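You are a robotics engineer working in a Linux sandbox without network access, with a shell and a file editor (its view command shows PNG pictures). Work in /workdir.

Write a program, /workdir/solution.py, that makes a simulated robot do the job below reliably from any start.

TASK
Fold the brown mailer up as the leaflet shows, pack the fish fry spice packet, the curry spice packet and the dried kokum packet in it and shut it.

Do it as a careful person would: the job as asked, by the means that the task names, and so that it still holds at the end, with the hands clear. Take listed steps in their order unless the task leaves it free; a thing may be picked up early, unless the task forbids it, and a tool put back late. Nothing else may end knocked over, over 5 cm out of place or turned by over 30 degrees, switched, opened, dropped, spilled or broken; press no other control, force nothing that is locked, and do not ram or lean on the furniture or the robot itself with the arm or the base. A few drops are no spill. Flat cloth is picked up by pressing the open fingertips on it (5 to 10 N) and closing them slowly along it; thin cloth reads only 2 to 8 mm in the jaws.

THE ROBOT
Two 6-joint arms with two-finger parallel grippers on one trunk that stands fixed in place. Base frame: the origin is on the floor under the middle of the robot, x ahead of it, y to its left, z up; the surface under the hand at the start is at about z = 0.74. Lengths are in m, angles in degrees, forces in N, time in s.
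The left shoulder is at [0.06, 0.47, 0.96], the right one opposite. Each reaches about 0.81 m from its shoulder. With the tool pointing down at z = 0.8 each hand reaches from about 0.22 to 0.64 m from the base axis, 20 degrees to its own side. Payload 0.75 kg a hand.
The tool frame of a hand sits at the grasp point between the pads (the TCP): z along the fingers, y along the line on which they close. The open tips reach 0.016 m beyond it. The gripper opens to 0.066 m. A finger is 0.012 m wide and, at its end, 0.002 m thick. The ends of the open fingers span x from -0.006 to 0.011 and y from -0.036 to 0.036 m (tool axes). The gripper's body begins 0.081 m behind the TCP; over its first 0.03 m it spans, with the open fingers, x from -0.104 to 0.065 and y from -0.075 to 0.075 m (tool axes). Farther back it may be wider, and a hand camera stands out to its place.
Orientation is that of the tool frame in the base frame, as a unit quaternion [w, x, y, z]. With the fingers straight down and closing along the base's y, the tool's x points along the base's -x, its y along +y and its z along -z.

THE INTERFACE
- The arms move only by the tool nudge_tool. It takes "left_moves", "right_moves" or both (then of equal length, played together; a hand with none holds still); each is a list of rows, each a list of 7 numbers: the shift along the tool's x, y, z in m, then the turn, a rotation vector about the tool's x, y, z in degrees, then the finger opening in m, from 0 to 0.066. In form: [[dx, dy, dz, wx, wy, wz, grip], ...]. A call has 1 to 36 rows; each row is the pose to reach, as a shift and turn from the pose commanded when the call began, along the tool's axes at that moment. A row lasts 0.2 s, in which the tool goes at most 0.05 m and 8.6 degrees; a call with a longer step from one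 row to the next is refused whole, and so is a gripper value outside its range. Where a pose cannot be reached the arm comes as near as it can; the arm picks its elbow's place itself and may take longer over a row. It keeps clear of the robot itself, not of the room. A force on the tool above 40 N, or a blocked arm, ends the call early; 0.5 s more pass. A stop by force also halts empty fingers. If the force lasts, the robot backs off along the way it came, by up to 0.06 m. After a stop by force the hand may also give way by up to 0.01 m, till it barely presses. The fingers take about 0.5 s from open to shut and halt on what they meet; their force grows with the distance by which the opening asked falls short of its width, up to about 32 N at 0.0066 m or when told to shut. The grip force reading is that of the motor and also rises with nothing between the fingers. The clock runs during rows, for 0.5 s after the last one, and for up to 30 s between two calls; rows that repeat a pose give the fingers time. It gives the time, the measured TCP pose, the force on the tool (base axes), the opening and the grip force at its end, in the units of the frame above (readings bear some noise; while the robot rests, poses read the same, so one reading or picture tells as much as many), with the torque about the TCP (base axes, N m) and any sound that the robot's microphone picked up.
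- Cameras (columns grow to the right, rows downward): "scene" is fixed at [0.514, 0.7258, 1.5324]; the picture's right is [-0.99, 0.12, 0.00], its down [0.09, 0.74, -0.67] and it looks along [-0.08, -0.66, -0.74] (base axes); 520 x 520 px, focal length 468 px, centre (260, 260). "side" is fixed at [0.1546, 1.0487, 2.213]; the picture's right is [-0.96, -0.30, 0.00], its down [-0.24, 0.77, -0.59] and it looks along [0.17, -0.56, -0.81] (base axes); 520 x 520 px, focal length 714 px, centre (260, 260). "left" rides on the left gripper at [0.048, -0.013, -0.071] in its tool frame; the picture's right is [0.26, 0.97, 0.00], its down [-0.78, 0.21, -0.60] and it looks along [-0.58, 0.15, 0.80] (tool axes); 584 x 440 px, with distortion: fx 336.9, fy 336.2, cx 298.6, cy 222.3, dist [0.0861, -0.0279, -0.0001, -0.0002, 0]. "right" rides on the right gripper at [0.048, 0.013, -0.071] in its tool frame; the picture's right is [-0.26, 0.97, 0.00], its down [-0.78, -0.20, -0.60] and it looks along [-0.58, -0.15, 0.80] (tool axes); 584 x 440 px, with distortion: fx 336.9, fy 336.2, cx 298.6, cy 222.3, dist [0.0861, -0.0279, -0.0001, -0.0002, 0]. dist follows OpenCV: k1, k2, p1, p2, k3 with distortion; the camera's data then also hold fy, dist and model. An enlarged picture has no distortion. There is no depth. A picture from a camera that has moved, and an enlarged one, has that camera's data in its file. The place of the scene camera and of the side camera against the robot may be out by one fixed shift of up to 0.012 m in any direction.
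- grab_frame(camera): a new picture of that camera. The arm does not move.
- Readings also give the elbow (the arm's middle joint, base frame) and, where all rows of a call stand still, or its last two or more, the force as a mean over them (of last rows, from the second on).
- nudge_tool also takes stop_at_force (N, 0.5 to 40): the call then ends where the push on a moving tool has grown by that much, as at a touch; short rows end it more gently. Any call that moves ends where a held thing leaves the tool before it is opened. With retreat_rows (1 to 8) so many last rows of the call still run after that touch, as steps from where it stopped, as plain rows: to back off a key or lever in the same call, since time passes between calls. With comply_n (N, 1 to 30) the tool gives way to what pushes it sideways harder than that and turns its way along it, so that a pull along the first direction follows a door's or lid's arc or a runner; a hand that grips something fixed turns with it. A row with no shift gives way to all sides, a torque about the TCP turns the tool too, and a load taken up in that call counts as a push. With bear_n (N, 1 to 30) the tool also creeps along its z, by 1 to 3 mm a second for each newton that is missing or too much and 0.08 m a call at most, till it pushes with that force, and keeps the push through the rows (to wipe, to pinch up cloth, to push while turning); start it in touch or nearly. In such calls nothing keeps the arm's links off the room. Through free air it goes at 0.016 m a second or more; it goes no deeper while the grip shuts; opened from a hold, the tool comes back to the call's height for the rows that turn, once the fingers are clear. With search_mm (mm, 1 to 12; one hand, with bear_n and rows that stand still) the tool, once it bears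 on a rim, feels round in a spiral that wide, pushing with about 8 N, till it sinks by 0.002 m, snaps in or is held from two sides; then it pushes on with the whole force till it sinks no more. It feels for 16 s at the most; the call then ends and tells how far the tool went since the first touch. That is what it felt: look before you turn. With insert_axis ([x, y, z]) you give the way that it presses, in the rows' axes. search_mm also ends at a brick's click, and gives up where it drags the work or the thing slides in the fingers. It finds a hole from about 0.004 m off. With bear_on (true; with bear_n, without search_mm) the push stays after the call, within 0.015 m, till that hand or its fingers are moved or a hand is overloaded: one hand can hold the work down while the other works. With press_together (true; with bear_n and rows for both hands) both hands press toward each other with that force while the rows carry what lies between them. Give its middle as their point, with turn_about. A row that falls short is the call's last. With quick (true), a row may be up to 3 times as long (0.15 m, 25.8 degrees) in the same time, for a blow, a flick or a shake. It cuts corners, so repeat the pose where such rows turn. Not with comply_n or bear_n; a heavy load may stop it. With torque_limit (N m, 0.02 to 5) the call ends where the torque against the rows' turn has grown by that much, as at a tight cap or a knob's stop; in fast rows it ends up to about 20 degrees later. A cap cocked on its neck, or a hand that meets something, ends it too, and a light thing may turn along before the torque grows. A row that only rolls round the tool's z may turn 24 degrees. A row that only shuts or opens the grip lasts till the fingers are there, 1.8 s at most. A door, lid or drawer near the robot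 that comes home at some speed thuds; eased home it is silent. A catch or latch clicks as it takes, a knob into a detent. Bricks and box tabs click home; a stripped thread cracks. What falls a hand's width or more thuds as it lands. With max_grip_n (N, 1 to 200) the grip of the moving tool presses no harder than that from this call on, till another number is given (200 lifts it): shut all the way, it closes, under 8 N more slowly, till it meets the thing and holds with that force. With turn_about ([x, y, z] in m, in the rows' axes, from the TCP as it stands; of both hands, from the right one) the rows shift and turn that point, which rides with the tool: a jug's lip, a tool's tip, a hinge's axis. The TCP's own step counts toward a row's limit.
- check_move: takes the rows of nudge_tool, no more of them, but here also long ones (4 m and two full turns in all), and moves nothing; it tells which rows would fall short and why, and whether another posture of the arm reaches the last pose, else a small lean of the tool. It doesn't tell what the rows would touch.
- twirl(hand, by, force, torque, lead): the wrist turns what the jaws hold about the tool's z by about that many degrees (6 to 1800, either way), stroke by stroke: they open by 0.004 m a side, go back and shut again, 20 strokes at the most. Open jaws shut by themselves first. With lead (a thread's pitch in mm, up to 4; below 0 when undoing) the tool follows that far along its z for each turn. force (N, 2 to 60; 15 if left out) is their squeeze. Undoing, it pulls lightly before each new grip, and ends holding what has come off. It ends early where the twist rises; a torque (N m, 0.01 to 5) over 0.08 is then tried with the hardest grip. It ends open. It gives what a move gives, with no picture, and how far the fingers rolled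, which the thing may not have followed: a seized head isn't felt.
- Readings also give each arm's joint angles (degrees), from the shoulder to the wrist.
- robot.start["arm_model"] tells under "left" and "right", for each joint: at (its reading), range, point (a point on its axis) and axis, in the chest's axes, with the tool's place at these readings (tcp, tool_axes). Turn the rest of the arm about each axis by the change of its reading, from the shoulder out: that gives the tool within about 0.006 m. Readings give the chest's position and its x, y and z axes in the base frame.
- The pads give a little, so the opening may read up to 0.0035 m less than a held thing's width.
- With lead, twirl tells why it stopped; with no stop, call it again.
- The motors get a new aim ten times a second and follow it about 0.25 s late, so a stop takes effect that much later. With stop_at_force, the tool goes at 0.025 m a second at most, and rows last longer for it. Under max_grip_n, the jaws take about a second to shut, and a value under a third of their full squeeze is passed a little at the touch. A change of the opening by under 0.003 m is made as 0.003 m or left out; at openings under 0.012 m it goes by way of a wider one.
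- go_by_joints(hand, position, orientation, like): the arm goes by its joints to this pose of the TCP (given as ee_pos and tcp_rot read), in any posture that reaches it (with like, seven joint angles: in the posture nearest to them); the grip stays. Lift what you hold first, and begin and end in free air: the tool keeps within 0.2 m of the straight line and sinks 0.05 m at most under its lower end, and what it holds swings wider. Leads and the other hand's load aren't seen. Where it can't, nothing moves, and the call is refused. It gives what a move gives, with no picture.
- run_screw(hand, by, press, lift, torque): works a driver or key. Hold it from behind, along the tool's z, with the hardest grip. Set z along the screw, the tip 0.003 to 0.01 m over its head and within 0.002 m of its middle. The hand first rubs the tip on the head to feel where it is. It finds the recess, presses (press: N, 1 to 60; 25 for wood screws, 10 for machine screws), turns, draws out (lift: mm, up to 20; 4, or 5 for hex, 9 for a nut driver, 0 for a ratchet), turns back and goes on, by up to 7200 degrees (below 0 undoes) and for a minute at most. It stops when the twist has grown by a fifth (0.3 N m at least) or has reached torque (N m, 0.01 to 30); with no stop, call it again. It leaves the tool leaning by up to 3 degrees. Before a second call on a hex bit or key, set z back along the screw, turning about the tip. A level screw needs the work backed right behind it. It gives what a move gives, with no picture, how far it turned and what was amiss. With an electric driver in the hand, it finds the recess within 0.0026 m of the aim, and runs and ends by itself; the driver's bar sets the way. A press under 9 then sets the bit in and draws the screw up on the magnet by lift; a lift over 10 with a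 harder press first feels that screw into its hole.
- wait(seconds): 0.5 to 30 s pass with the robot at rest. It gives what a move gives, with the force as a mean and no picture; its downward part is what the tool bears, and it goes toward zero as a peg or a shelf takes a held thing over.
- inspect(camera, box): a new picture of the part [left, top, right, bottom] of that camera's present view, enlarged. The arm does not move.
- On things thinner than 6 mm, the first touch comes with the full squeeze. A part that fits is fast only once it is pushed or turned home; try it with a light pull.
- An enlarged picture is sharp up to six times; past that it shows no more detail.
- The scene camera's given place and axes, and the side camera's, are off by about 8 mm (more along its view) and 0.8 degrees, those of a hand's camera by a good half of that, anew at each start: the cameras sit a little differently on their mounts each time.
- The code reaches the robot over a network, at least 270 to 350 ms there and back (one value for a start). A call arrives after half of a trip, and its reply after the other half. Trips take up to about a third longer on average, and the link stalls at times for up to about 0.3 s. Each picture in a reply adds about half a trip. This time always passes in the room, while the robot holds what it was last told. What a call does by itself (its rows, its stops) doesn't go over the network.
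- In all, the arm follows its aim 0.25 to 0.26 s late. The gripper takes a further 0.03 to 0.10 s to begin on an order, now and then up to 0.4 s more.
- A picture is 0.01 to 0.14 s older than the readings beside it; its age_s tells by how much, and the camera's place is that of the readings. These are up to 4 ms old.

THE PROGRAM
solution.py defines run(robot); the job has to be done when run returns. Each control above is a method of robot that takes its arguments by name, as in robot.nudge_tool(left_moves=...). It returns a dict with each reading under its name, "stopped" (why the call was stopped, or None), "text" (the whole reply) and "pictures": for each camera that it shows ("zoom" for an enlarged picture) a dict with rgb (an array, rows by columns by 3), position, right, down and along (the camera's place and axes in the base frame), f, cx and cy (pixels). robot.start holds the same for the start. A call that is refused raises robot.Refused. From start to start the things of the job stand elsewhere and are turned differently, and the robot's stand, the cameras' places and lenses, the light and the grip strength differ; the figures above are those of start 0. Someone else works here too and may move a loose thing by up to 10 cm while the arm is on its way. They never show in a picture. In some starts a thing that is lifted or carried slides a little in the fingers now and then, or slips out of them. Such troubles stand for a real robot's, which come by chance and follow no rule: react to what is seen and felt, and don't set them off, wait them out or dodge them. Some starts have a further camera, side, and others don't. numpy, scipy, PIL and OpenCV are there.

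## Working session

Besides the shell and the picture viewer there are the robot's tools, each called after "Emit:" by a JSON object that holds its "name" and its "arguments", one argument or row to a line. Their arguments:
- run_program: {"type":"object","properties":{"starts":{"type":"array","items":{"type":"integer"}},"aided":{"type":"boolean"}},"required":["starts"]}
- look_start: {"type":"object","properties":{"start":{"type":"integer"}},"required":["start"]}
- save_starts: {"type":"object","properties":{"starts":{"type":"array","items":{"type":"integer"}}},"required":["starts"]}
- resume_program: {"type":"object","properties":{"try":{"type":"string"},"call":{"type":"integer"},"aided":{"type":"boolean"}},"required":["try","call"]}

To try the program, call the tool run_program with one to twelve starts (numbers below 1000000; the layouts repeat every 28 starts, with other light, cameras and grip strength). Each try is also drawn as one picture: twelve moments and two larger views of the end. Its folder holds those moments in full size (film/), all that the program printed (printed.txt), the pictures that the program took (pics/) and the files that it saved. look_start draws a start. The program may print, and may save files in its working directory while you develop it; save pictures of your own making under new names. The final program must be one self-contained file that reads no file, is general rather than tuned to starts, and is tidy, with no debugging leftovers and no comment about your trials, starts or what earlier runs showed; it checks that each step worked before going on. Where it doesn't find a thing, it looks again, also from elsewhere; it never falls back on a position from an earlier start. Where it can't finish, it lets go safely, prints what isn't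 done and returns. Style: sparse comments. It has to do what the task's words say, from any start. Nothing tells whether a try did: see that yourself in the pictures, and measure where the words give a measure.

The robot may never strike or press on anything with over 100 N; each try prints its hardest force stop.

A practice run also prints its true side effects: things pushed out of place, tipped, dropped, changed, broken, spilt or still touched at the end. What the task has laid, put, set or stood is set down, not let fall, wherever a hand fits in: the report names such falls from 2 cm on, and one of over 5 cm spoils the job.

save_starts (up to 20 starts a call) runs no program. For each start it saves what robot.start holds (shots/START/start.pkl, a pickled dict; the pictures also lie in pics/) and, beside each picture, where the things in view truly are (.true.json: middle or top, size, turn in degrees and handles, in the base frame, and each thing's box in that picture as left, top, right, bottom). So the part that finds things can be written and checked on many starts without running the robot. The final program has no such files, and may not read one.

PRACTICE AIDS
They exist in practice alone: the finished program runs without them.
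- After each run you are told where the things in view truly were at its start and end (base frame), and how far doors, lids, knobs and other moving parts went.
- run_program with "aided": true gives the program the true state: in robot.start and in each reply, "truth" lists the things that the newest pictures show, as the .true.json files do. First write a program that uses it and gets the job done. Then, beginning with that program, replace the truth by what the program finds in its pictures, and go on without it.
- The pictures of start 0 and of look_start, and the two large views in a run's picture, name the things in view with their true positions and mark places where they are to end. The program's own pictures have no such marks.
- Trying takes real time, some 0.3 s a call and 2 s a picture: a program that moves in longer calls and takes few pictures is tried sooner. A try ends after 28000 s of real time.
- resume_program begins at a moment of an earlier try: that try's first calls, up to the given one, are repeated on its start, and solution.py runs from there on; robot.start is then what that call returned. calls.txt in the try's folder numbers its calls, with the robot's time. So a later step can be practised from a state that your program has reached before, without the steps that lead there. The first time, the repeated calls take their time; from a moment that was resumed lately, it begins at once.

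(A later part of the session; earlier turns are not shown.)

```bash
cd /workdir && cat src/a_core.py
```

```text
"""Folds a roll-end mailer, packs three packets into it and shuts it."""
import re
from itertools import product

import cv2
import numpy as np
from scipy.linalg import block_diag
from scipy.ndimage import gaussian_filter1d, minimum_filter1d
from scipy.optimize import least_squares
from scipy.spatial.transform import Rotation

TABLE = 0.74
OPEN = 0.066
TIP = np.array([0.0028, 0, 0.016])
UP = np.array([0.0, 0.0, 1.0])


class Trouble(Exception):
    """A step that could not be done."""


def rot(vector):
    return cv2.Rodrigues(np.asarray(vector, float))[0]


def rotvec(matrix):
    return Rotation.from_matrix(matrix).as_rotvec()


def rot_y(degrees):
    c, s = np.cos(np.radians(degrees)), np.sin(np.radians(degrees))
    return np.array([[c, 0, s], [0, 1, 0], [-s, 0, c]])


def rot_z(degrees):
    c, s = np.cos(np.radians(degrees)), np.sin(np.radians(degrees))
    return np.array([[c, -s, 0], [s, c, 0], [0, 0, 1]])


def tool(heading, tilt=0, roll=0):
    """Tool axes: the fingers lean out of the vertical by tilt, towards heading."""
    return rot_z(heading) @ rot_y(180 - tilt) @ rot_z(roll)


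def lowest(axes):
    """How far a fingertip's lowest corner lies under its middle."""
    return np.abs(axes[2, :2]) @ [0.0047, 0.002]


def clear_of_stand(p, axes):
    """Whether the gripper's body keeps off the robot's stand."""
    corners = p + np.array(list(product((-0.03, 0.06), (-0.075, 0.075), (-0.081, -0.115)))) @ axes.T
    return np.maximum(corners[:, 0] - 0.175, corners[:, 2] - 0.835).min() > 0


def between(a, b, step, turn):
    """Poses (position, axes, opening) after a, up to b, in even steps."""
    w = rotvec(a[1].T @ b[1])
    n = int(np.ceil(max(1, np.linalg.norm(b[0] - a[0]) / step, np.degrees(np.linalg.norm(w)) / turn)))
    return [(a[0] + (b[0] - a[0]) * t, a[1] @ rot(w * t), a[2] + (b[2] - a[2]) * t)
            for t in np.arange(1, n + 1) / n]


# ---------------------------------------------------------------- arms

class Arm:
    """One arm, with its sag, joint friction and softness allowed for."""

    UPPER, BEND, FORE, HAND = 0.30594, 11.31, 0.3, 0.1996
    LOW = np.array([-172, -100, 5, -172, 8, -172])
    HIGH = np.array([172, 68, 175, 172, 123, 172])
    STIFFNESS = np.array([1.1, 5.5, 4.3, 1.0, 1.0, 0.2])

    def __init__(self, rig, name):
        self.rig, self.name = rig, name
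        self.side = 1 if name == 'left' else -1
        self.shoulder = np.array([0.06, 0.47 * self.side, 0.96])
        self.error = np.zeros(9)
        self.way = np.zeros(6)
        self.reset(min(OPEN, self.width()))

    def reset(self, grip):
        self.sent, self.aim = (*self.reading(), grip), (*self.read(), grip)
        self.q = self.strained = self.joints()
        self.push, self.unsure = np.zeros(3), True

    def reading(self):
        w, x, y, z = self.rig.state[self.name + '_tcp_rot']
        return np.array(self.rig.state[self.name + '_ee_pos']), Rotation.from_quat([x, y, z, w]).as_matrix()

    def read(self, error=None):
        """Where the tool truly is, given the errors of the six joint readings and of the shoulder's place."""
        error = self.error if error is None else error
        p, axes = self.reading()
        (a, plain), (b, true) = self.links(self.joints())[:2], self.links(self.joints() + error[:6])[:2]
        return p + b - a + error[6:], true @ plain.T @ axes

    def tip(self, finger=0):
        """Where one fingertip, or the middle between both, truly is."""
        p, axes = self.read()
        return p + axes @ (TIP + [0, self.side * finger * self.width() / 2, 0])

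    def joints(self):
        return np.delete(self.rig.state[self.name + '_joint angles'], 2)

    def width(self):
        return self.rig.state[self.name + '_width']

    def force(self):
        return np.array(self.rig.state[self.name + '_contact_force'])

    def links(self, q):
        """Tool position and axes, and each joint's point and axis."""
        waist = rot_z(-self.side * q[0])
        upper = waist @ rot_y(q[1])
        fore = upper @ rot_y(q[2])
        rolled = fore @ rot_z(-self.side * q[3])
        axes = rolled @ rot_y(q[4]) @ rot_z(-self.side * q[5])
        elbow = self.shoulder + upper @ [0.06, 0, 0.3]
        wrist = elbow + fore[:, 2] * self.FORE
        points = np.array([self.shoulder, self.shoulder, elbow, wrist, wrist, wrist])
        spins = np.array([-self.side * UP, waist[:, 1], waist[:, 1], -self.side * fore[:, 2],
                          rolled[:, 1], -self.side * axes[:, 2]])
        return wrist + axes[:, 2] * self.HAND, axes, points, spins

    def solve(self, p, axes, slack=0):
        """Joint readings for a true tool pose, or None; the last joint may stay short by slack."""
        d = p - self.error[6:] - axes[:, 2] * self.HAND - self.shoulder
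        span = np.linalg.norm(d)
        if not 0.12 < span < self.UPPER + self.FORE - 0.006:
            return None
        heading = np.degrees(np.arctan2(d[1], d[0]))
        slope = np.degrees(np.arccos(d[2] / span))
        upper, fore = (np.degrees(np.arccos((a * a + span * span - b * b) / (2 * a * span)))
                       for a, b in ((self.UPPER, self.FORE), (self.FORE, self.UPPER)))
        lift = slope - upper - self.BEND
        m = (rot_z(heading) @ rot_y(slope + fore)).T @ axes
        a, b, c = np.degrees([np.arctan2(m[1, 2], m[0, 2]), np.arccos(np.clip(m[2, 2], -1, 1)),
                              np.arctan2(m[2, 1], -m[2, 0])])
        q = np.array([-self.side * heading, lift, slope + fore - lift, -self.side * a, b, -self.side * c])
        q -= self.error[:6]
        q[5] = np.clip(q[5], -170, 170) if abs(q[5]) < 170 + slack else q[5]
        return q if np.all((q > self.LOW) & (q < self.HIGH)) else None

    def nearest(self, p, axes):
        """Joint readings for a pose, with the tool leaning a little about its tip where that is needed to reach."""
        tip = p + axes @ TIP
        spin = np.cross(axes[:, 2], tip - self.shoulder)
        for lean in np.arange(0, 12, 0.5):
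            leaning = rot(spin * np.radians(lean) / np.linalg.norm(spin)) @ axes
            q = self.solve(tip - leaning @ TIP, leaning, 9)
            if q is not None:
                if lean or abs(q[5]) == 170: say('LEAN', self.name, lean, q[5].round(), tip.round(2))  #dev
                return q
        raise Trouble(f'the {self.name} hand cannot reach {p.round(2)}')

    def pointing(self, tip):
        """A pose for dragging with the shut fingers' tip; near the shoulder they lean back, or friction wedges them down."""
        out = (tip - self.shoulder)[:2]
        axes = tool(np.degrees(np.arctan2(out[1], out[0])), np.interp(np.linalg.norm(out), (0.38, 0.5, 0.72), (-12, 14, 40)))
        return tip - axes @ TIP, axes, 0.0

    def viewing(self, point, heading, slant, distance):
        """Pose from which the hand's camera sees a point between the open fingers."""
        axes = tool(heading, slant - 27)
        p = point - axes @ (np.array([-0.455, 0.117 * self.side, 0.883]) * distance + [0.048, -0.013 * self.side, -0.071])
        wrist = p - axes[:, 2] * self.HAND - self.shoulder
        out = np.linalg.norm(wrist[:2])
        excess = 1 - np.clip(out, 0.165, np.sqrt(0.58 ** 2 - wrist[2] ** 2)) / out
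        return p - wrist * [excess, excess, 0], axes, OPEN

    def command(self, pose, push):
        """The pose to ask for so that the arm rests at pose and pushes with push."""
        q = self.nearest(*pose[:2])
        p, _, points, spins = self.links(q)
        lever = np.cross(spins, p - points)
        strained = q + lever @ push / self.STIFFNESS
        self.way = np.clip(self.way + (strained - self.strained) / 0.1, -1, 1)
        self.q, self.strained = q, strained
        elbow, wrist, hand = (np.hypot(*(x - self.shoulder)[:2]) for x in (points[2], points[3], p))
        load = 0.4 * elbow + 0.4 * wrist + 0.2 * hand
        sag = np.array([0, 3.35 * load, 1.35 * (0.7 * wrist + 0.3 * hand - elbow),
                        -1.5 * lever[3, 2], -lever[4, 2], 0])
        friction = np.array([0.15, 0.05 + 2 * load, 0.43, 0.18, 0.2, 0.18])
        return (*self.links(strained - sag + friction * self.way)[:2], pose[2])

    def rows(self, poses, push=(0, 0, 0), step=0.035, turn=7.5, dwell=0):
        """Rows through the poses; the push goes over evenly into the new one."""
        path = [self.aim]
        for pose in poses:
            path += between(path[-1], pose, step, turn)
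        quick = 3 if step > 0.05 else 1
        rows = [self.sent]
        for i, pose in enumerate(path[1:], 1):
            now = self.push + (np.array(push) - self.push) * i / (len(path) - 1)
            rows += between(rows[-1], self.command(pose, now), 0.049 * quick, 8.5 * quick)
        self.aim, self.sent, self.push = path[-1], rows[-1], np.array(push, float)
        return rows[1:] + rows[-1:] * round(dwell / 0.2)

    def go(self, *poses, **options):
        self.rig.go({self: poses}, **options)

    def settle(self):
        """Work off an error that friction has left, by stepping aside and back."""
        error = self.read()[0] - self.aim[0]
        if np.linalg.norm(error) > 0.002:
            self.go(self.shifted(-error * 0.005 / np.linalg.norm(error)), self.aim, step=0.003)

    def grip(self, opening, force=200):
        self.rig.play({self: (self.sent, self.rows([self.shifted(grip=opening)], self.push, dwell=0.4))}, max_grip_n=force)

    def shifted(self, shift=(0, 0, 0), grip=None):
        return self.aim[0] + shift, self.aim[1], self.aim[2] if grip is None else grip

    def route(self, pose):
        """Poses on the straight way in joint space to a pose."""
        goal = self.nearest(*pose[:2])
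        n = int(np.abs(goal - self.q).max() / 17) + 1
        poses = []
        for t in np.arange(1, n + 1) / n:
            p, axes = self.links(self.q + (goal - self.q) * t + self.error[:6])[:2]
            p += self.error[6:]
            p[2] = max(p[2], min(pose[0][2], self.aim[0][2]))
            poses.append((p, axes, pose[2]))
        return poses

    def travel(self, pose):
        self.rig.travel({self: pose})

    def jump(self, pose):
        """Go by joints, after which the commanded pose is known exactly."""
        p, axes, _ = self.command(pose, np.zeros(3))
        x, y, z, w = map(float, Rotation.from_matrix(axes).as_quat())
        self.rig.call('go_by_joints', hand=self.name, position=p.tolist(), orientation=[w, x, y, z],
                      like=np.insert(self.q, 2, 0).tolist())
        self.sent, self.aim, self.push = (p, axes, self.aim[2]), (*pose[:2], self.aim[2]), np.zeros(3)
        self.unsure = False
        self.rig.log([self])  #dev


class Rig:
    """The robot's two arms and its latest readings."""

    def __init__(self, robot):
        self.robot, self.state = robot, robot.start
        self.left, self.right = Arm(self, 'left'), Arm(self, 'right')
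        self.clicks = 0

    def call(self, control, **arguments):
        try:
            self.state = getattr(self.robot, control)(**arguments)
        except self.robot.Refused as refusal:
            self.restart(self.left, self.right)
            raise Trouble(f'a move was refused: {refusal}') from None

    def restart(self, *stopped):
        """A stop leaves both arms slack: go on from their readings, and let the other hand press again."""
        pressing = {arm: (arm.aim, arm.push) for arm in (self.left, self.right) if arm not in stopped and arm.push.any()}
        for arm in (self.left, self.right):
            arm.reset(arm.aim[2])
        for arm, (aim, push) in pressing.items():
            arm.go(aim, push=push)

    def play(self, moves, **options):
        """Play the rows of one or both arms: {arm: (pose commanded before, rows)}."""
        count = max(len(rows) for _, rows in moves.values())
        left = {arm: [start] + rows + rows[-1:] * (count - len(rows)) for arm, (start, rows) in moves.items()}
        while count > 0:
            call = {arm.name + '_moves': [
                [*map(float, (*(axes.T @ (q - p)), *np.degrees(rotvec(axes.T @ r)), np.clip(grip, 0, OPEN)))]
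                for q, r, grip in rows[:36]] for arm, ((p, axes, _), *rows) in left.items()}
            self.call('nudge_tool', **call, **options)
            self.log(moves)  #dev
            self.clicks += 'click' in self.state.get('heard', '')
            short = {arm: text for arm in left for key, text in self.state.items() if arm.name + ' hand out of reach' in key}
            for arm in short:
                arm.unsure = True
            stop = self.state['stopped']
            if not stop:
                done = min([int(re.search(r'\d+', text)[0]) for text in short.values()], default=36)
                left = {arm: rows[done:] for arm, rows in left.items()}
            elif 'left the tool' in stop:
                row = int(re.search(r'row (\d+)', stop)[1])
                left = {arm: left[arm][max(1, row - 1):] if arm in left else [arm.sent] * (count + 2 - max(2, row))
                        for arm in (self.left, self.right)}
                left = {arm: [(*arm.reading(), rows[0][2])] + rows for arm, rows in left.items()}
            else:
                self.restart(*moves)
                raise Trouble('a move was cut short')
            count = min(map(len, left.values())) - 1

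    def go(self, paths, push=(0, 0, 0), **options):
        """Move one or both arms through their poses: {arm: poses}."""
        self.play({arm: (arm.sent, arm.rows(poses, push[arm] if isinstance(push, dict) else push, **options))
                   for arm, poses in paths.items()})

    def travel(self, goals):
        """Move one or both arms quickly through free air: {arm: pose}."""
        self.play({arm: (arm.sent, arm.rows(arm.route(pose), step=0.09, turn=22, dwell=0.2))
                   for arm, pose in goals.items()}, quick=True)
        for arm in goals:
            if arm.unsure or np.linalg.norm((arm.read()[0] - arm.aim[0]) / [0.009, 0.009, 0.0055]) > 1:
                note('jump', arm.name, arm.unsure, ((arm.read()[0] - arm.aim[0]) * 1e3).round())  #dev
                arm.jump(arm.aim)
```

```bash
cd /workdir && cat src/b_model.py && sed -n 1,430p src/m_steps.py
```

```text
# ---------------------------------------------------------------- the mailer's shape

def die_cut():
    """Panels of the flat blank: parent, a point on the crease, its axis, outline.

    The frame's origin is the middle of the base; x runs from front to back, y to the left.
    """
    def rect(x0, x1, y0, y1):
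        return [(x0, y0), (x1, y0), (x1, y1), (x0, y1)]

    panels = {
        'base': (None, None, None, rect(-0.0515, 0.0515, -0.103, 0.103)),
        'front': ('base', (-0.0515, 0), (0, 1), rect(-0.125, -0.0515, -0.1, 0.1)),
        'back': ('base', (0.0515, 0), (0, -1), rect(0.0515, 0.125, -0.1, 0.1)),
        'lid': ('back', (0.125, 0), (0, -1), rect(0.125, 0.224, -0.0924, 0.0924)),
        'tuck': ('lid', (0.224, 0), (0, -1), [(0.224, -0.088), (0.272, -0.088), (0.286, -0.082), (0.292, -0.068),
                                              (0.292, 0.068), (0.286, 0.082), (0.272, 0.088), (0.224, 0.088)]),
    }
    ear = [(0.0545, 0.1), (0.1225, 0.1), (0.1225, 0.12), (0.105, 0.148), (0.0545, 0.148)]
    for n, s in (('l', 1), ('r', -1)):
        for name, parent, outline in (
                ('fe', 'front', [(-x, y) for x, y in ear]),
                ('be', 'back', ear),
                ('out', 'base', rect(-0.053, 0.053, 0.1032, 0.1763)),
                ('top', n + 'out', rect(-0.049, 0.049, 0.1763, 0.1833)),
                ('in', n + 'top', [(-0.049, 0.1833), (0.049, 0.1833), (0.0465, 0.2555), (-0.0465, 0.2555)]),
                ('wing', 'lid', [(0.127, 0.0924), (0.217, 0.0924), (0.194, 0.156), (0.17, 0.155), (0.143, 0.126)])):
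            panels[n + name] = (parent, (0, s * outline[0][1]), (s, 0), [(x, s * y) for x, y in outline])
    return panels


PANELS = die_cut()
HALF = 0.0015


def frames(angles):
    """Turn and shift of each panel, for crease angles in degrees."""
    result = {'base': (np.eye(3), UP * HALF)}
    for name, (parent, point, axis, _) in PANELS.items():
        if parent:
            axes, shift = result[parent]
            turn, point = rot(np.radians(angles.get(name, 0)) * np.array([*axis, 0])), np.array([*point, 0])
            result[name] = (axes @ turn, shift + axes @ (point - turn @ point))
    return result


def on(angles, name, x, y, z=0.0):
    """Where a point of the flat blank gets to."""
    axes, shift = frames(angles)[name]
    return axes @ [x, y, z] + shift


# ---------------------------------------------------------------- the job

class Job:
    """Points and leans are given in the mailer's frame for the left hand, and are mirrored for the right."""

    WORK = np.array([0.385, 0.235, -4])
    HOME = np.array([0.33, 0.11, 2])
    LID_VIEW = (-0.02, 0.005, 0.065), -60, 65, 0.31

    def __init__(self, robot):
        self.rig = Rig(robot)
        self.left, self.right = self.rig.left, self.rig.right
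        self.scene = Scene(self.rig)
        self.spots, self.packed, self.folded = {}, [], set()
        self.doubts, self.source = {}, None

    def place(self, point, pose=None):
        x, y, yaw = self.scene.pose if pose is None else pose
        return np.array([x, y, TABLE]) + rot_z(yaw) @ point

    def local(self, point):
        return rot_z(-self.scene.pose[2]) @ (point - self.place((0, 0, 0)))

    def towards(self, arm, vector):
        return rot_z(self.scene.pose[2]) @ (np.array(vector, float) * [1, arm.side, 1])

    def at(self, arm, point, lean, grip=0.0, finger=0):
        """Pose with one fingertip, or the middle between both, at a point."""
        mirror = np.diag([1, arm.side, 1])
        axes = rot_z(self.scene.pose[2]) @ mirror @ (tool(*lean) if np.ndim(lean) == 1 else lean) @ mirror
        return self.place(mirror @ point) - axes @ (TIP + [0, arm.side * finger * grip / 2, 0]), axes, grip

    def view(self, arm, point, heading, slant, distance):
        spot = self.place(np.array(point) * [1, arm.side, 1])
        return arm.viewing(spot, self.scene.pose[2] + arm.side * heading, slant, distance)

    def look(self, arm, *view, still=False, **guesses):
        """Look at the mailer from a view or from where the hand is, and failing that from farther away."""
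        if view:
            arm.travel(self.view(arm, *view))
        if not still:
            self.scene.loosen()
        if self.scene.look(arm, **guesses):
            return
        for heading in (-60, -30, -85):
            arm.travel(self.view(arm, (0.03, 0.03, 0.04), heading, 40, 0.42))
            self.scene.loosen()
            if self.scene.look(arm, **{**guesses, 'shift': 0.2, 'turn': 60}):
                return
        raise Trouble('the mailer is not to be seen')

    def press(self, poses, force):
        """Bring hands down on what lies at their poses and keep them pressing: {arm: pose}."""
        poses = {arm: (p + UP * lowest(axes), axes, grip) for arm, (p, axes, grip) in poses.items()}
        self.rig.go({arm: [(p + UP * 0.008, *rest)] for arm, (p, *rest) in poses.items()})
        self.rig.go({arm: [pose] for arm, pose in poses.items()}, push=-UP * force, step=0.004)
        for _ in range(3):
            gaps = {arm: max(-0.004, arm.aim[0][2] - arm.read()[0][2]) for arm in poses}
            if max(map(abs, gaps.values())) < 0.002:
                return
            self.rig.go({arm: [arm.shifted(-UP * gap)] for arm, gap in gaps.items()}, push=-UP * force)

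    def hold(self, arm, point, lean, *view, force=18, **guesses):
        """Press on a point of the mailer with one hand, and see with the other that it is there."""
        for _ in range(3):
            p, axes, grip = self.at(arm, point, lean)
            far = np.linalg.norm(p - arm.aim[0]) > 0.045
            if arm.push.any():
                self.leave(arm, height=0.05 if far else 0.01)
            if far:
                arm.travel((p + UP * 0.09, axes, grip))
            self.press({arm: (p, axes, grip)}, force)
            self.look(self.right if arm is self.left else self.left, *view, **guesses)
            note('hold off', ((arm.read()[0] - self.at(arm, point, lean)[0]) @ rot_z(self.scene.pose[2]) * 1e3).round())  #dev
            if np.linalg.norm((self.at(arm, point, lean)[0] - arm.read()[0])[:2]) < 0.013:
                return
        raise Trouble('the mailer cannot be held down')

    def park(self, arm):
        return np.array([0.3, 0.3 * arm.side + 0.08, 0.98]), tool(-45 * arm.side), OPEN

    def leave(self, *arms, height=0.1):
        self.rig.go({arm: [(arm.read()[0] + UP * z, *arm.aim[1:]) for z in (0, 0.004, height)] for arm in arms})

    def step_aside(self):
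        if self.right.push.any():
            self.leave(self.right, height=0.002)
            self.right.go(self.right.shifted(self.towards(self.right, (0, 0.09, 0.06))))

    def slide(self, goal, left_pins):
        """Pin flat parts of the mailer with both hands and move it to goal (x, y, yaw)."""
        start = self.scene.pose
        steps = np.linspace(start, start + 1.1 * (goal - start), 5)
        paths = {}
        for arm, pins in ((self.left, left_pins), (self.right, ((0, -0.215), (0, -0.14), (0.088, -0.12), (0, -0.07)))):
            for pin in pins:
                path = [arm.pointing(self.place([*pin, 2 * HALF], step)) for step in steps]
                if all(clear_of_stand(p, axes) and arm.solve(p, axes) is not None
                       and np.linalg.norm((p - arm.shoulder)[:2]) > 0.295 for p, axes, _ in path):
                    paths[arm] = path
                    break
            else:
                raise Trouble('the mailer is out of reach')
        self.step_aside()
        self.rig.travel({arm: (path[0][0] + UP * 0.09, *path[0][1:]) for arm, path in paths.items()})
        self.press({arm: path[0] for arm, path in paths.items()}, 9)
        moves = {arm: (arm.sent, []) for arm in paths}
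        heights = {arm: arm.read()[0][2] - path[0][0][2] - lowest(path[0][1]) for arm, path in paths.items()}
        for i in range(5):
            for arm, path in paths.items():
                p, axes, grip = path[i]
                way = (path[max(i, 1)][0] - path[max(i, 1) - 1][0]) * [1, 1, 0]
                height = heights[arm] + lowest(axes) - 0.0018 * min(i, 2)
                moves[arm][1].extend(arm.rows([(p + UP * height, axes, grip)], step=0.01,
                                              push=9 * (0.55 * way / (np.linalg.norm(way) + 0.002) - UP), dwell=0.2))
            count = max(len(rows) for _, rows in moves.values())
            for _, rows in moves.values():
                rows.extend(rows[-1:] * (count - len(rows)))
        self.rig.play(moves)
        self.leave(*paths)
        self.scene.expect_pose(goal, 0.005 + 0.15 * np.linalg.norm((goal - start)[:2]), 2 + 0.15 * abs(goal - start)[2])

    def near(self, goal, slack=1):
        return np.abs((self.scene.pose - goal) / [0.012, 0.01, 4]).max() < slack

    def bring(self, goal, slack=1, pins=((0, 0.225), (0.035, 0.215), (-0.012, 0.03), (0.005, 0.01))):
        """Slide the mailer, with its side flaps still flat, until it is near goal."""
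        for _ in range(4):
            if self.near(goal, slack):
                return
            self.slide(goal, pins)
            self.look(self.left, (0.05, 0.04, 0.03), -55, 45, 0.32)
            slack = 1.2
        if not self.near(goal, 2):
            raise Trouble('the mailer does not slide into place')

    def pry(self, edge, length, angle):
        """Slide an open left fingertip along the table against a flat flap's edge and lift that by friction."""
        arm, way = self.left, self.towards(self.left, (0, -1, 0))
        p, axes, _ = self.at(arm, (*edge, 0), (-90, 7, -90), OPEN, 1)
        goal = self.place((*edge, 0))

        def pose(ahead, height):
            return p + way * ahead + UP * height, axes, OPEN

        arm.travel(pose(-0.011, 0.07))
        arm.go(pose(-0.011, 0.02), pose(-0.009, 0.008), step=0.015)
        arm.go(pose(-0.007, 0), push=-UP * 4, step=0.003)
        floor = min(0.001, (arm.tip(1) - goal)[2])
        L = []; rec = lambda: L.append('%.1f/%.1f' % tuple((arm.tip(1) - goal) @ np.column_stack([way, UP]) * 1e3)); rec()  #dev
        arm.go(pose(0, floor), push=way * 8 - UP * 3.5, step=0.002, dwell=0.2)
        rec()  #dev
        ahead, start, rows = np.clip((arm.tip(1) - goal) @ way, 0, 0.004), arm.sent, []
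        for a in np.radians(np.r_[0, 4, 9:angle:8, angle]):
            rows += arm.rows([pose(ahead + length * (1 - np.cos(a)), floor + length * np.sin(a))],
                             push=7 * (way * np.cos(a) - UP * np.sin(a)))
        self.rig.play({arm: (start, rows)})
        rec(); self.mark('pried ' + ' '.join(L))  #dev
        arm.go(arm.shifted(-way * 0.004 + UP * 0.002), arm.shifted(-way * 0.025 + UP * 0.02))

    def lift_flap(self, creases, edge, length, angle, least, heading=-45):
        """Pry a flap on the left up until its creases stay bent by the least angle."""
        guesses = np.array([0, 2.5, 1.6]) * least / len(creases)
        for _ in range(4):
            self.pry(edge, length, angle)
            self.look(self.left, (*edge, 0), heading, 33, 0.23, **dict.fromkeys(creases, guesses))
            if sum(self.scene.angles[name] for name in creases) > least:
                return
            angle += 3
        raise Trouble('a flap stays flat on the table')

    def find(self):
        self.scene.expect_pose((0.35, 0.18, 0), 0.1, 30)
        self.right.jump(self.park(self.right))
        self.left.jump(self.view(self.left, (0.04, 0, 0), -35, 25, 0.42))
        self.look(self.left, shift=0.2, turn=60)
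        self.look(self.left, (0.05, 0, 0), -80, 50, 0.3, still=True)
        self.look(self.left, (0.08, 0.03, 0), 0, 40, 0.26, still=True)
        self.left.travel(self.view(self.left, (0.05, 0, 0), -60, 45, 0.4))
        yaw = self.scene.pose[2]
        self.look(self.right, (0.03, 0.05, 0), yaw - 90, 55, 0.3, still=True)
        self.look(self.right, (0.03, 0.08, 0), yaw - 35, 45, 0.27, still=True)

    def by_flap(self, name, point, skew, roll=-90, **angles):
        """Pose of the left hand that pinches a flap on the left, for these crease angles."""
        axes, shift = frames(angles)[name]
        return self.at(self.left, axes @ [*point, 0] + shift, axes @ tool(skew - 90, 90, roll))

    def by_wing(self, *stations):
        return [self.by_flap('lwing', (0.18, 0.12), -max(0, back + lid - 30) / 2, back=back, lid=lid, lwing=wing)
                for back, lid, wing in stations]

    def lead(self, there, dwell, back, rise=0.0):
        """Pinch a flap on the left at the first pose, lead it there slowly, pause, and let it go on the way back."""
        arm, (p, axes, _) = self.left, there[0]
        away = self.towards(arm, (0, 0.045, rise))
        arm.travel((p + away + UP * 0.04, axes, 0.036))
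        arm.go((p + away, axes, 0.036), (p, axes, 0.036), step=0.015)
        arm.go((p, axes, 0.0), dwell=0.4)
        self.mark('pinched %.1f' % (arm.width() * 1e3))  #dev
        if 0.001 < arm.width() < 0.006:
            arm.go(*there[1:], step=0.006, dwell=dwell)
            self.mark('farthest w %.1f' % (arm.width() * 1e3))  #dev
            arm.go(*back, step=0.02)
        arm.go(arm.shifted(grip=0.036))
        arm.go(arm.shifted(self.towards(arm, (0, 0.07, 0.03))))

    def raise_back(self):
        """Lift the back wall by the lid's left wing, far enough for the lid to clear what stands behind it."""
        self.bring(np.array([np.clip(self.scene.pose[0] - 0.02, 0.295, 0.34), 0.24, 0]), 1,
                   [(0.175, 0.12), (0.09, 0.12), (0, 0.14), (0.015, 0.02)])
        self.left.travel(self.view(self.left, (0.08, 0.05, 0), -50, 35, 0.32))
        if self.scene.angles['lwing'] < 18:
            self.hold(self.right, (0.09, 0.12, 0.003), (-58, 42, 0))
            self.lift_flap(['lwing'], (0.182, 0.1555), 0.0631, 54, 15)
        self.hold(self.right, (max(-0.01, 0.305 - self.scene.pose[0]), 0.05, 0.003), (-50, 42, 0))
        self.lead(self.by_wing((self.scene.angles['back'], 0, 45), (22, 7, 40), (45, 7, 30), (70, 3, 20), (100, -10, 10)), 2,
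                  self.by_wing((70, -5, 15), (50, -3, 20)), 0.012)
        self.leave(self.right)
        self.scene.expect(8, lid=-3, lwing=10)
        self.look(self.left, (0.06, 0.03, 0.04), -60, 50, 0.32, back=(0, 25, 45))

    def set_back(self):
        """Bend the back wall well past upright, so that it stays up."""
        self.bring(self.WORK + [0.012, 0, -2])
        self.hold(self.right, (-0.028, 0.06, 0.003), (-62, 45, 0))
        back, lid = self.scene.angles['back'], self.scene.angles['lid']
        stations = [(75, -5, 15), (92, -12, 10), (112, -30, 5), (132, -48, 0), (158, -68, -10), (168, -74, -12)]
        self.lead(self.by_wing((back, lid, 22 if back < 55 else 5), *(s for s in stations if s[0] > back + 25)),
                  6, self.by_wing((135, -58, -10), (110, -48, -10), (84, -35, -5)))
        self.leave(self.right, height=0.04)
        self.scene.expect(10, lwing=0, rwing=-5, lbe=-15, rbe=-15)
        self.look(self.left, (0.04, 0.03, 0.05), -60, 55, 0.32, back=(42, 65, 80), lid=(-3, -20, -30))

    def back_wall(self):
        self.doubts = dict(back=(0, 25, 45, 65, 80), lid=(0, 0, -3, -20, -30))
        for attempt in range(7):
            if self.folded or self.scene.angles['back'] > (72 if attempt < 4 else 66):
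                return
            if self.scene.angles['back'] < 22:
                self.raise_back()
            else:
                self.set_back()
        raise Trouble('the back wall does not stay up')

    def pushing(self, arm, angles, name, edge, depth, lean, grip, finger, aside=0):
        """Pose in which a finger's flank bears on a panel's free edge, or its tip on the panel's outer face."""
        axes, shift = frames(angles)[name]
        heading, tilt = lean
        flank = tool(heading, tilt + (5 if finger > 0 else -20))[:, 2]
        way = flank if flank @ axes[:, 2] < 0 else axes @ rot_z(heading)[:, 0]
        tip = axes @ [*edge, -HALF] + shift + depth * way - 0.003 * (finger < 0) * tool(heading, tilt + 90)[:, 2]
        return self.at(arm, tip, rot(np.radians(aside) * rot_z(heading)[:, 0]) @ tool(heading, tilt, -90), grip, finger)

    def lift_front(self):
        """Lift the front wall by its left ear, far enough for a finger to get under it."""
        def by_ear(*stations):
            return [self.by_flap('lfe', (-0.092, 0.123), 0.6 * front, front=front, lfe=ear) for front, ear in stations]

        self.hold(self.right, (0.018, 0.068, 0.003), (-76, 46, 0), (-0.06, 0.1, 0), -60, 40, 0.26)
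        if self.scene.angles['lfe'] < 20:
            self.lift_flap(['lfe'], (-0.085, 0.148), 0.048, 66, 15, -85)
        self.lead(by_ear((self.scene.angles['front'], 50), (25, 50), (50, 45), (68, 35)), 1, by_ear((45, 30), (32, 28)), 0.012)
        self.scene.expect(8, lfe=25)
        self.look(self.left, (-0.06, 0.03, 0.02), -85, 45, 0.26, front=(0, 22))

    def sweep_front(self):
        """Push the front wall well past upright, so that it stays up."""
        arm = self.left
        self.hold(self.right, (0.024, 0.089, 0.003), (-76, 45, 0))
        angles = np.r_[self.scene.angles['front']:140:12, 146]
        path = [self.pushing(arm, {'front': a}, 'front', (-0.125, -0.026), np.interp(a, (4, 15, 50, 100, 146), (0, 0.013, 0.013, 0.026, 0.018)),
                             (0, np.interp(a, (50, 135), (6, 28))), np.interp(a, (70, 120), (OPEN, 0.03)), 1) for a in angles]
        path = [(p, axes @ rot_z(180), grip) for p, axes, grip in path]
        clear = self.towards(arm, (-0.008, 0, 0))
        arm.travel((path[0][0] + clear + UP * 0.06, *path[0][1:]))
        arm.go((path[0][0] + clear, *path[0][1:]), step=0.02)
        self.right.go(self.right.aim, push=self.towards(arm, (-4, 0, -18)))
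        arm.go(*path, step=0.003, dwell=5)
        self.mark('front held')  #dev
        self.right.go(self.right.aim, push=-UP * 18)
        back = path[max(0, np.searchsorted(angles, 66) - 1):][::-1]
        arm.go(*back, (back[-1][0] + clear + UP * 0.07, *back[-1][1:]), step=0.02)
        self.scene.expect(15, lfe=5, rfe=-5)
        self.look(arm, (-0.02, 0.03, 0.04), -100, 45, 0.3, front=(15, 40, 60, 80))

    def front_wall(self):
        self.doubts = dict(front=(0, 20, 50, 78))
        sweeps = 0
        for _ in range(7):
            if self.folded:
                break
            self.bring(self.WORK, 2)
            if self.scene.angles['front'] > (70 if sweeps < 2 else 58):
                break
            if self.scene.angles['front'] < 11:
                self.lift_front()
            else:
                self.sweep_front()
                sweeps += 1
        else:
            raise Trouble('the front wall does not stay up')
        self.step_aside()
        zoom(self)  #dev

    def hold_front(self):
        """Keep the front wall upright and the mailer down with the right hand."""
        arm, lean = self.right, (-90, 45, 0)
        self.look(self.left, (0, 0.07, 0.03), -80, 50, 0.27)
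        p, axes, grip = self.at(arm, on(self.scene.angles, 'front', -0.107, 0.065), lean, 0.05)
        arm.travel((p - 0.05 * axes[:, 2], axes, grip))
        arm.go((p, axes, grip))
        pose = self.at(arm, (-0.0515, 0.065, 0.056), lean)
        arm.go(pose, step=0.004, dwell=0.6)
        self.mark('front pinched %.1f' % (arm.width() * 1e3))  #dev
        if not 0.001 < arm.width() < 0.006:
            raise Trouble('the front wall is not in the grip')
        arm.go(pose, push=-UP * 10)
        self.scene.expect(3, front=88)
        self.scene.expect_pose()
        self.look(self.left)

    def fold_in(self, arm, crease, axes, finger, radii, start):
        """Push a side flap round its crease with one finger and pinch it flat; tell whether both layers were felt."""
        def pose(inside, outside, grip, finger):
            return self.at(arm, crease + axes @ [inside, outside, 0], axes @ tool(-90, 50, 0), grip, finger)

        def station(angle, radius, gap):
            c, s = np.cos(np.radians(angle)), np.sin(np.radians(angle))
            inside = radius * s - 0.004 * c
            return pose(finger * inside, radius * c + 0.004 * s, max(0, inside + gap), finger)

        angles = (start, -10, 20, 45, 70, 90, 110, 135)
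        path = [station(a, np.interp(a, (45, 110), radii), 0.014) for a in angles[:-1]]
        path.append(station(angles[-1], radii[1] - 0.005, 0.008))
        out = self.towards(arm, (0, 0.05, 0.02))
        arm.travel((path[0][0] + out, *path[0][1:]))
        first, rows = arm.sent, []
        for a, stop in zip(angles, path):
            way = self.towards(arm, axes @ rot_z(-finger * a) @ [finger, 0, 0])
            rows += arm.rows([stop], way * np.interp(a, (-10, 45, 90, 135), (0, 1.7, 1.7, 0)), step=0.012)
        self.rig.play({arm: (first, rows)})
        arm.go(pose(finger * 0.0015, -0.016, 0.0, 0), step=0.006, dwell=1)
        self.mark('flap pinched %.1f' % (arm.width() * 1e3))  #dev
        double = 0.0028 < arm.width() < 0.008
        arm.go(*path[:4:-1], (path[5][0] + out, *path[5][1:]), step=0.012)
        self.mark('flap free')  #dev
        return double

    def fold_ears(self, arm, *view):
        for end, name in ((-1, arm.name[0] + 'fe'), (1, arm.name[0] + 'be')):
            self.doubts = {name: (-10, 40, 90)}
            for _ in range(3):
                if name in self.folded:
                    break
                felt = self.fold_in(arm, np.array([end * 0.0515, 0.1, 0.014]), np.eye(3), -end, (0.03, 0.03), -65)
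                self.look(arm, *view, **({name: (94,)} if felt else self.doubts))
                if felt or self.scene.angles[name] > 86:
                    self.folded.add(name)
            if name not in self.folded:
                raise Trouble(f'an ear on the {arm.name} does not fold in')

    def left_ears(self):
        self.fold_ears(self.left, (0, 0.09, 0.03), -80, 40, 0.25)

    def rolling(self, arm, *stations):
        """Poses that lead an inner wall through stations (outer wall, knee, tilt, opening, depth)."""
        return [self.pushing(arm, {'lout': out, 'ltop': knee / 4, 'lin': knee * 3 / 4}, 'lin', (-0.018, 0.2555), depth,
                             (-90, tilt), grip, -1, 6) for out, knee, tilt, grip, depth in stations]

    def under(self, arm, y, z):
        return self.at(arm, (-0.018, y, z), tool(-90, 42, -90))

    def astride(self, arm, y, z, grip=0.0, finger=0):
        return self.at(arm, (-0.018, y, z), rot_y(-6) @ tool(-90, 0, -90), grip, finger)

    def roll_over(self, arm, *lead_in):
        """Roll a side wall over its ears, ending with the fingers astride it.

        The finger bears near the knee at first and slides out from there, so that both of the knee's creases bend.
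        """
        outer, top, inner = (self.scene.angles[arm.name[0] + name] for name in ('out', 'top', 'in'))
        if outer > 35 and top + inner > 55:
            path = [self.at(arm, on({'lout': out}, 'lout', -0.018, 0.166, -0.005),
                            rot_y(-6) @ tool(-90, min(45, 90 - out), -90), OPEN, 1) for out in (38, 50, 70, 88)]
            path.insert(0, (path[0][0] + self.towards(arm, (0, 0.05, 0.05)), *path[0][1:]))
        else:
            path = [*lead_in, *self.rolling(arm, (45, 28, 42, 0, 0.045), (60, 35, 42, 0, 0.045), (75, 45, 35, 0, 0.045),
                                            (88, 50, 25, 0.02, 0.05), (90, 65, 15, 0.05, 0.05), (90, 82, 5, OPEN, 0.036),
                                            (90, 100, 0, OPEN, 0.026))]
        arm.travel(path[0])
        arm.go(*path[1:], *self.rolling(arm, (90, 120, 0, 0.056, 0.024), (90, 140, 0, 0.044, 0.024), (90, 160, 0, 0.028, 0.024)),
               step=0.012)
        self.mark('rolled')  #dev

    def fork(self, arm, upper, lower, height):
        """Pose with one fingertip on a side wall's top and the other against its inner wall."""
        across = np.array([0.042, upper - lower, 0.022])
        width = np.linalg.norm(across)
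        y = across / width
        z = rot(y * np.radians(25)) @ np.cross(y, [0, -1, 0])
        z /= np.linalg.norm(z)
        return self.at(arm, (0.034, upper, height), np.column_stack([np.cross(y, z), y, z]), width, 1)

    def drag_home(self, arm):
        """Pinch a rolled wall low down, then push its inner wall outward and drag it down with one fingertip."""
        arm.go(self.astride(arm, 0.1, 0.03, 0.04), self.astride(arm, 0.1, 0.013, 0.04), step=0.008)
        arm.go(self.astride(arm, 0.1, 0.014), dwell=0.6)
        self.m(arm, 'pinched')  #dev
        if not 0.006 < arm.width() < 0.013:
            raise Trouble(f'the {arm.name} side wall is not rolled over')
        offset = np.clip((arm.read()[0] - arm.aim[0]) @ self.towards(arm, (0, 1, 0)), -0.003, 0.003)
        arm.go(self.astride(arm, 0.0955 + offset, 0.02, 0.02, -1), step=0.003)
        arm.go(self.astride(arm, 0.099 + offset, 0.02, 0.02, -1), push=self.towards(arm, (0, 3, 0)), step=0.001)
        self.m(arm, 'pushed')  #dev
        arm.go(self.astride(arm, 0.099 + offset, 0.012, 0.02, -1), push=self.towards(arm, (0, 3, -4)), step=0.001)
        self.m(arm, 'dragged')  #dev
        arm.go(self.astride(arm, 0.09 + offset, 0.014, 0.02, -1), self.astride(arm, 0.09, 0.03, 0.02, -1),
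               self.astride(arm, 0.09, 0.06, 0.05, -1), step=0.012)
        return offset

    def press_home(self, arm, upper, offset):
        """Press a rolled wall's top down while the other finger holds its inner wall closed."""
        def push(outward, down):
            return self.towards(arm, (0, outward, -down))

        hover = self.fork(arm, upper + offset, 0.091 + offset, 0.089)
        arm.go(hover, push=push(3.5, 0), step=0.012)
```

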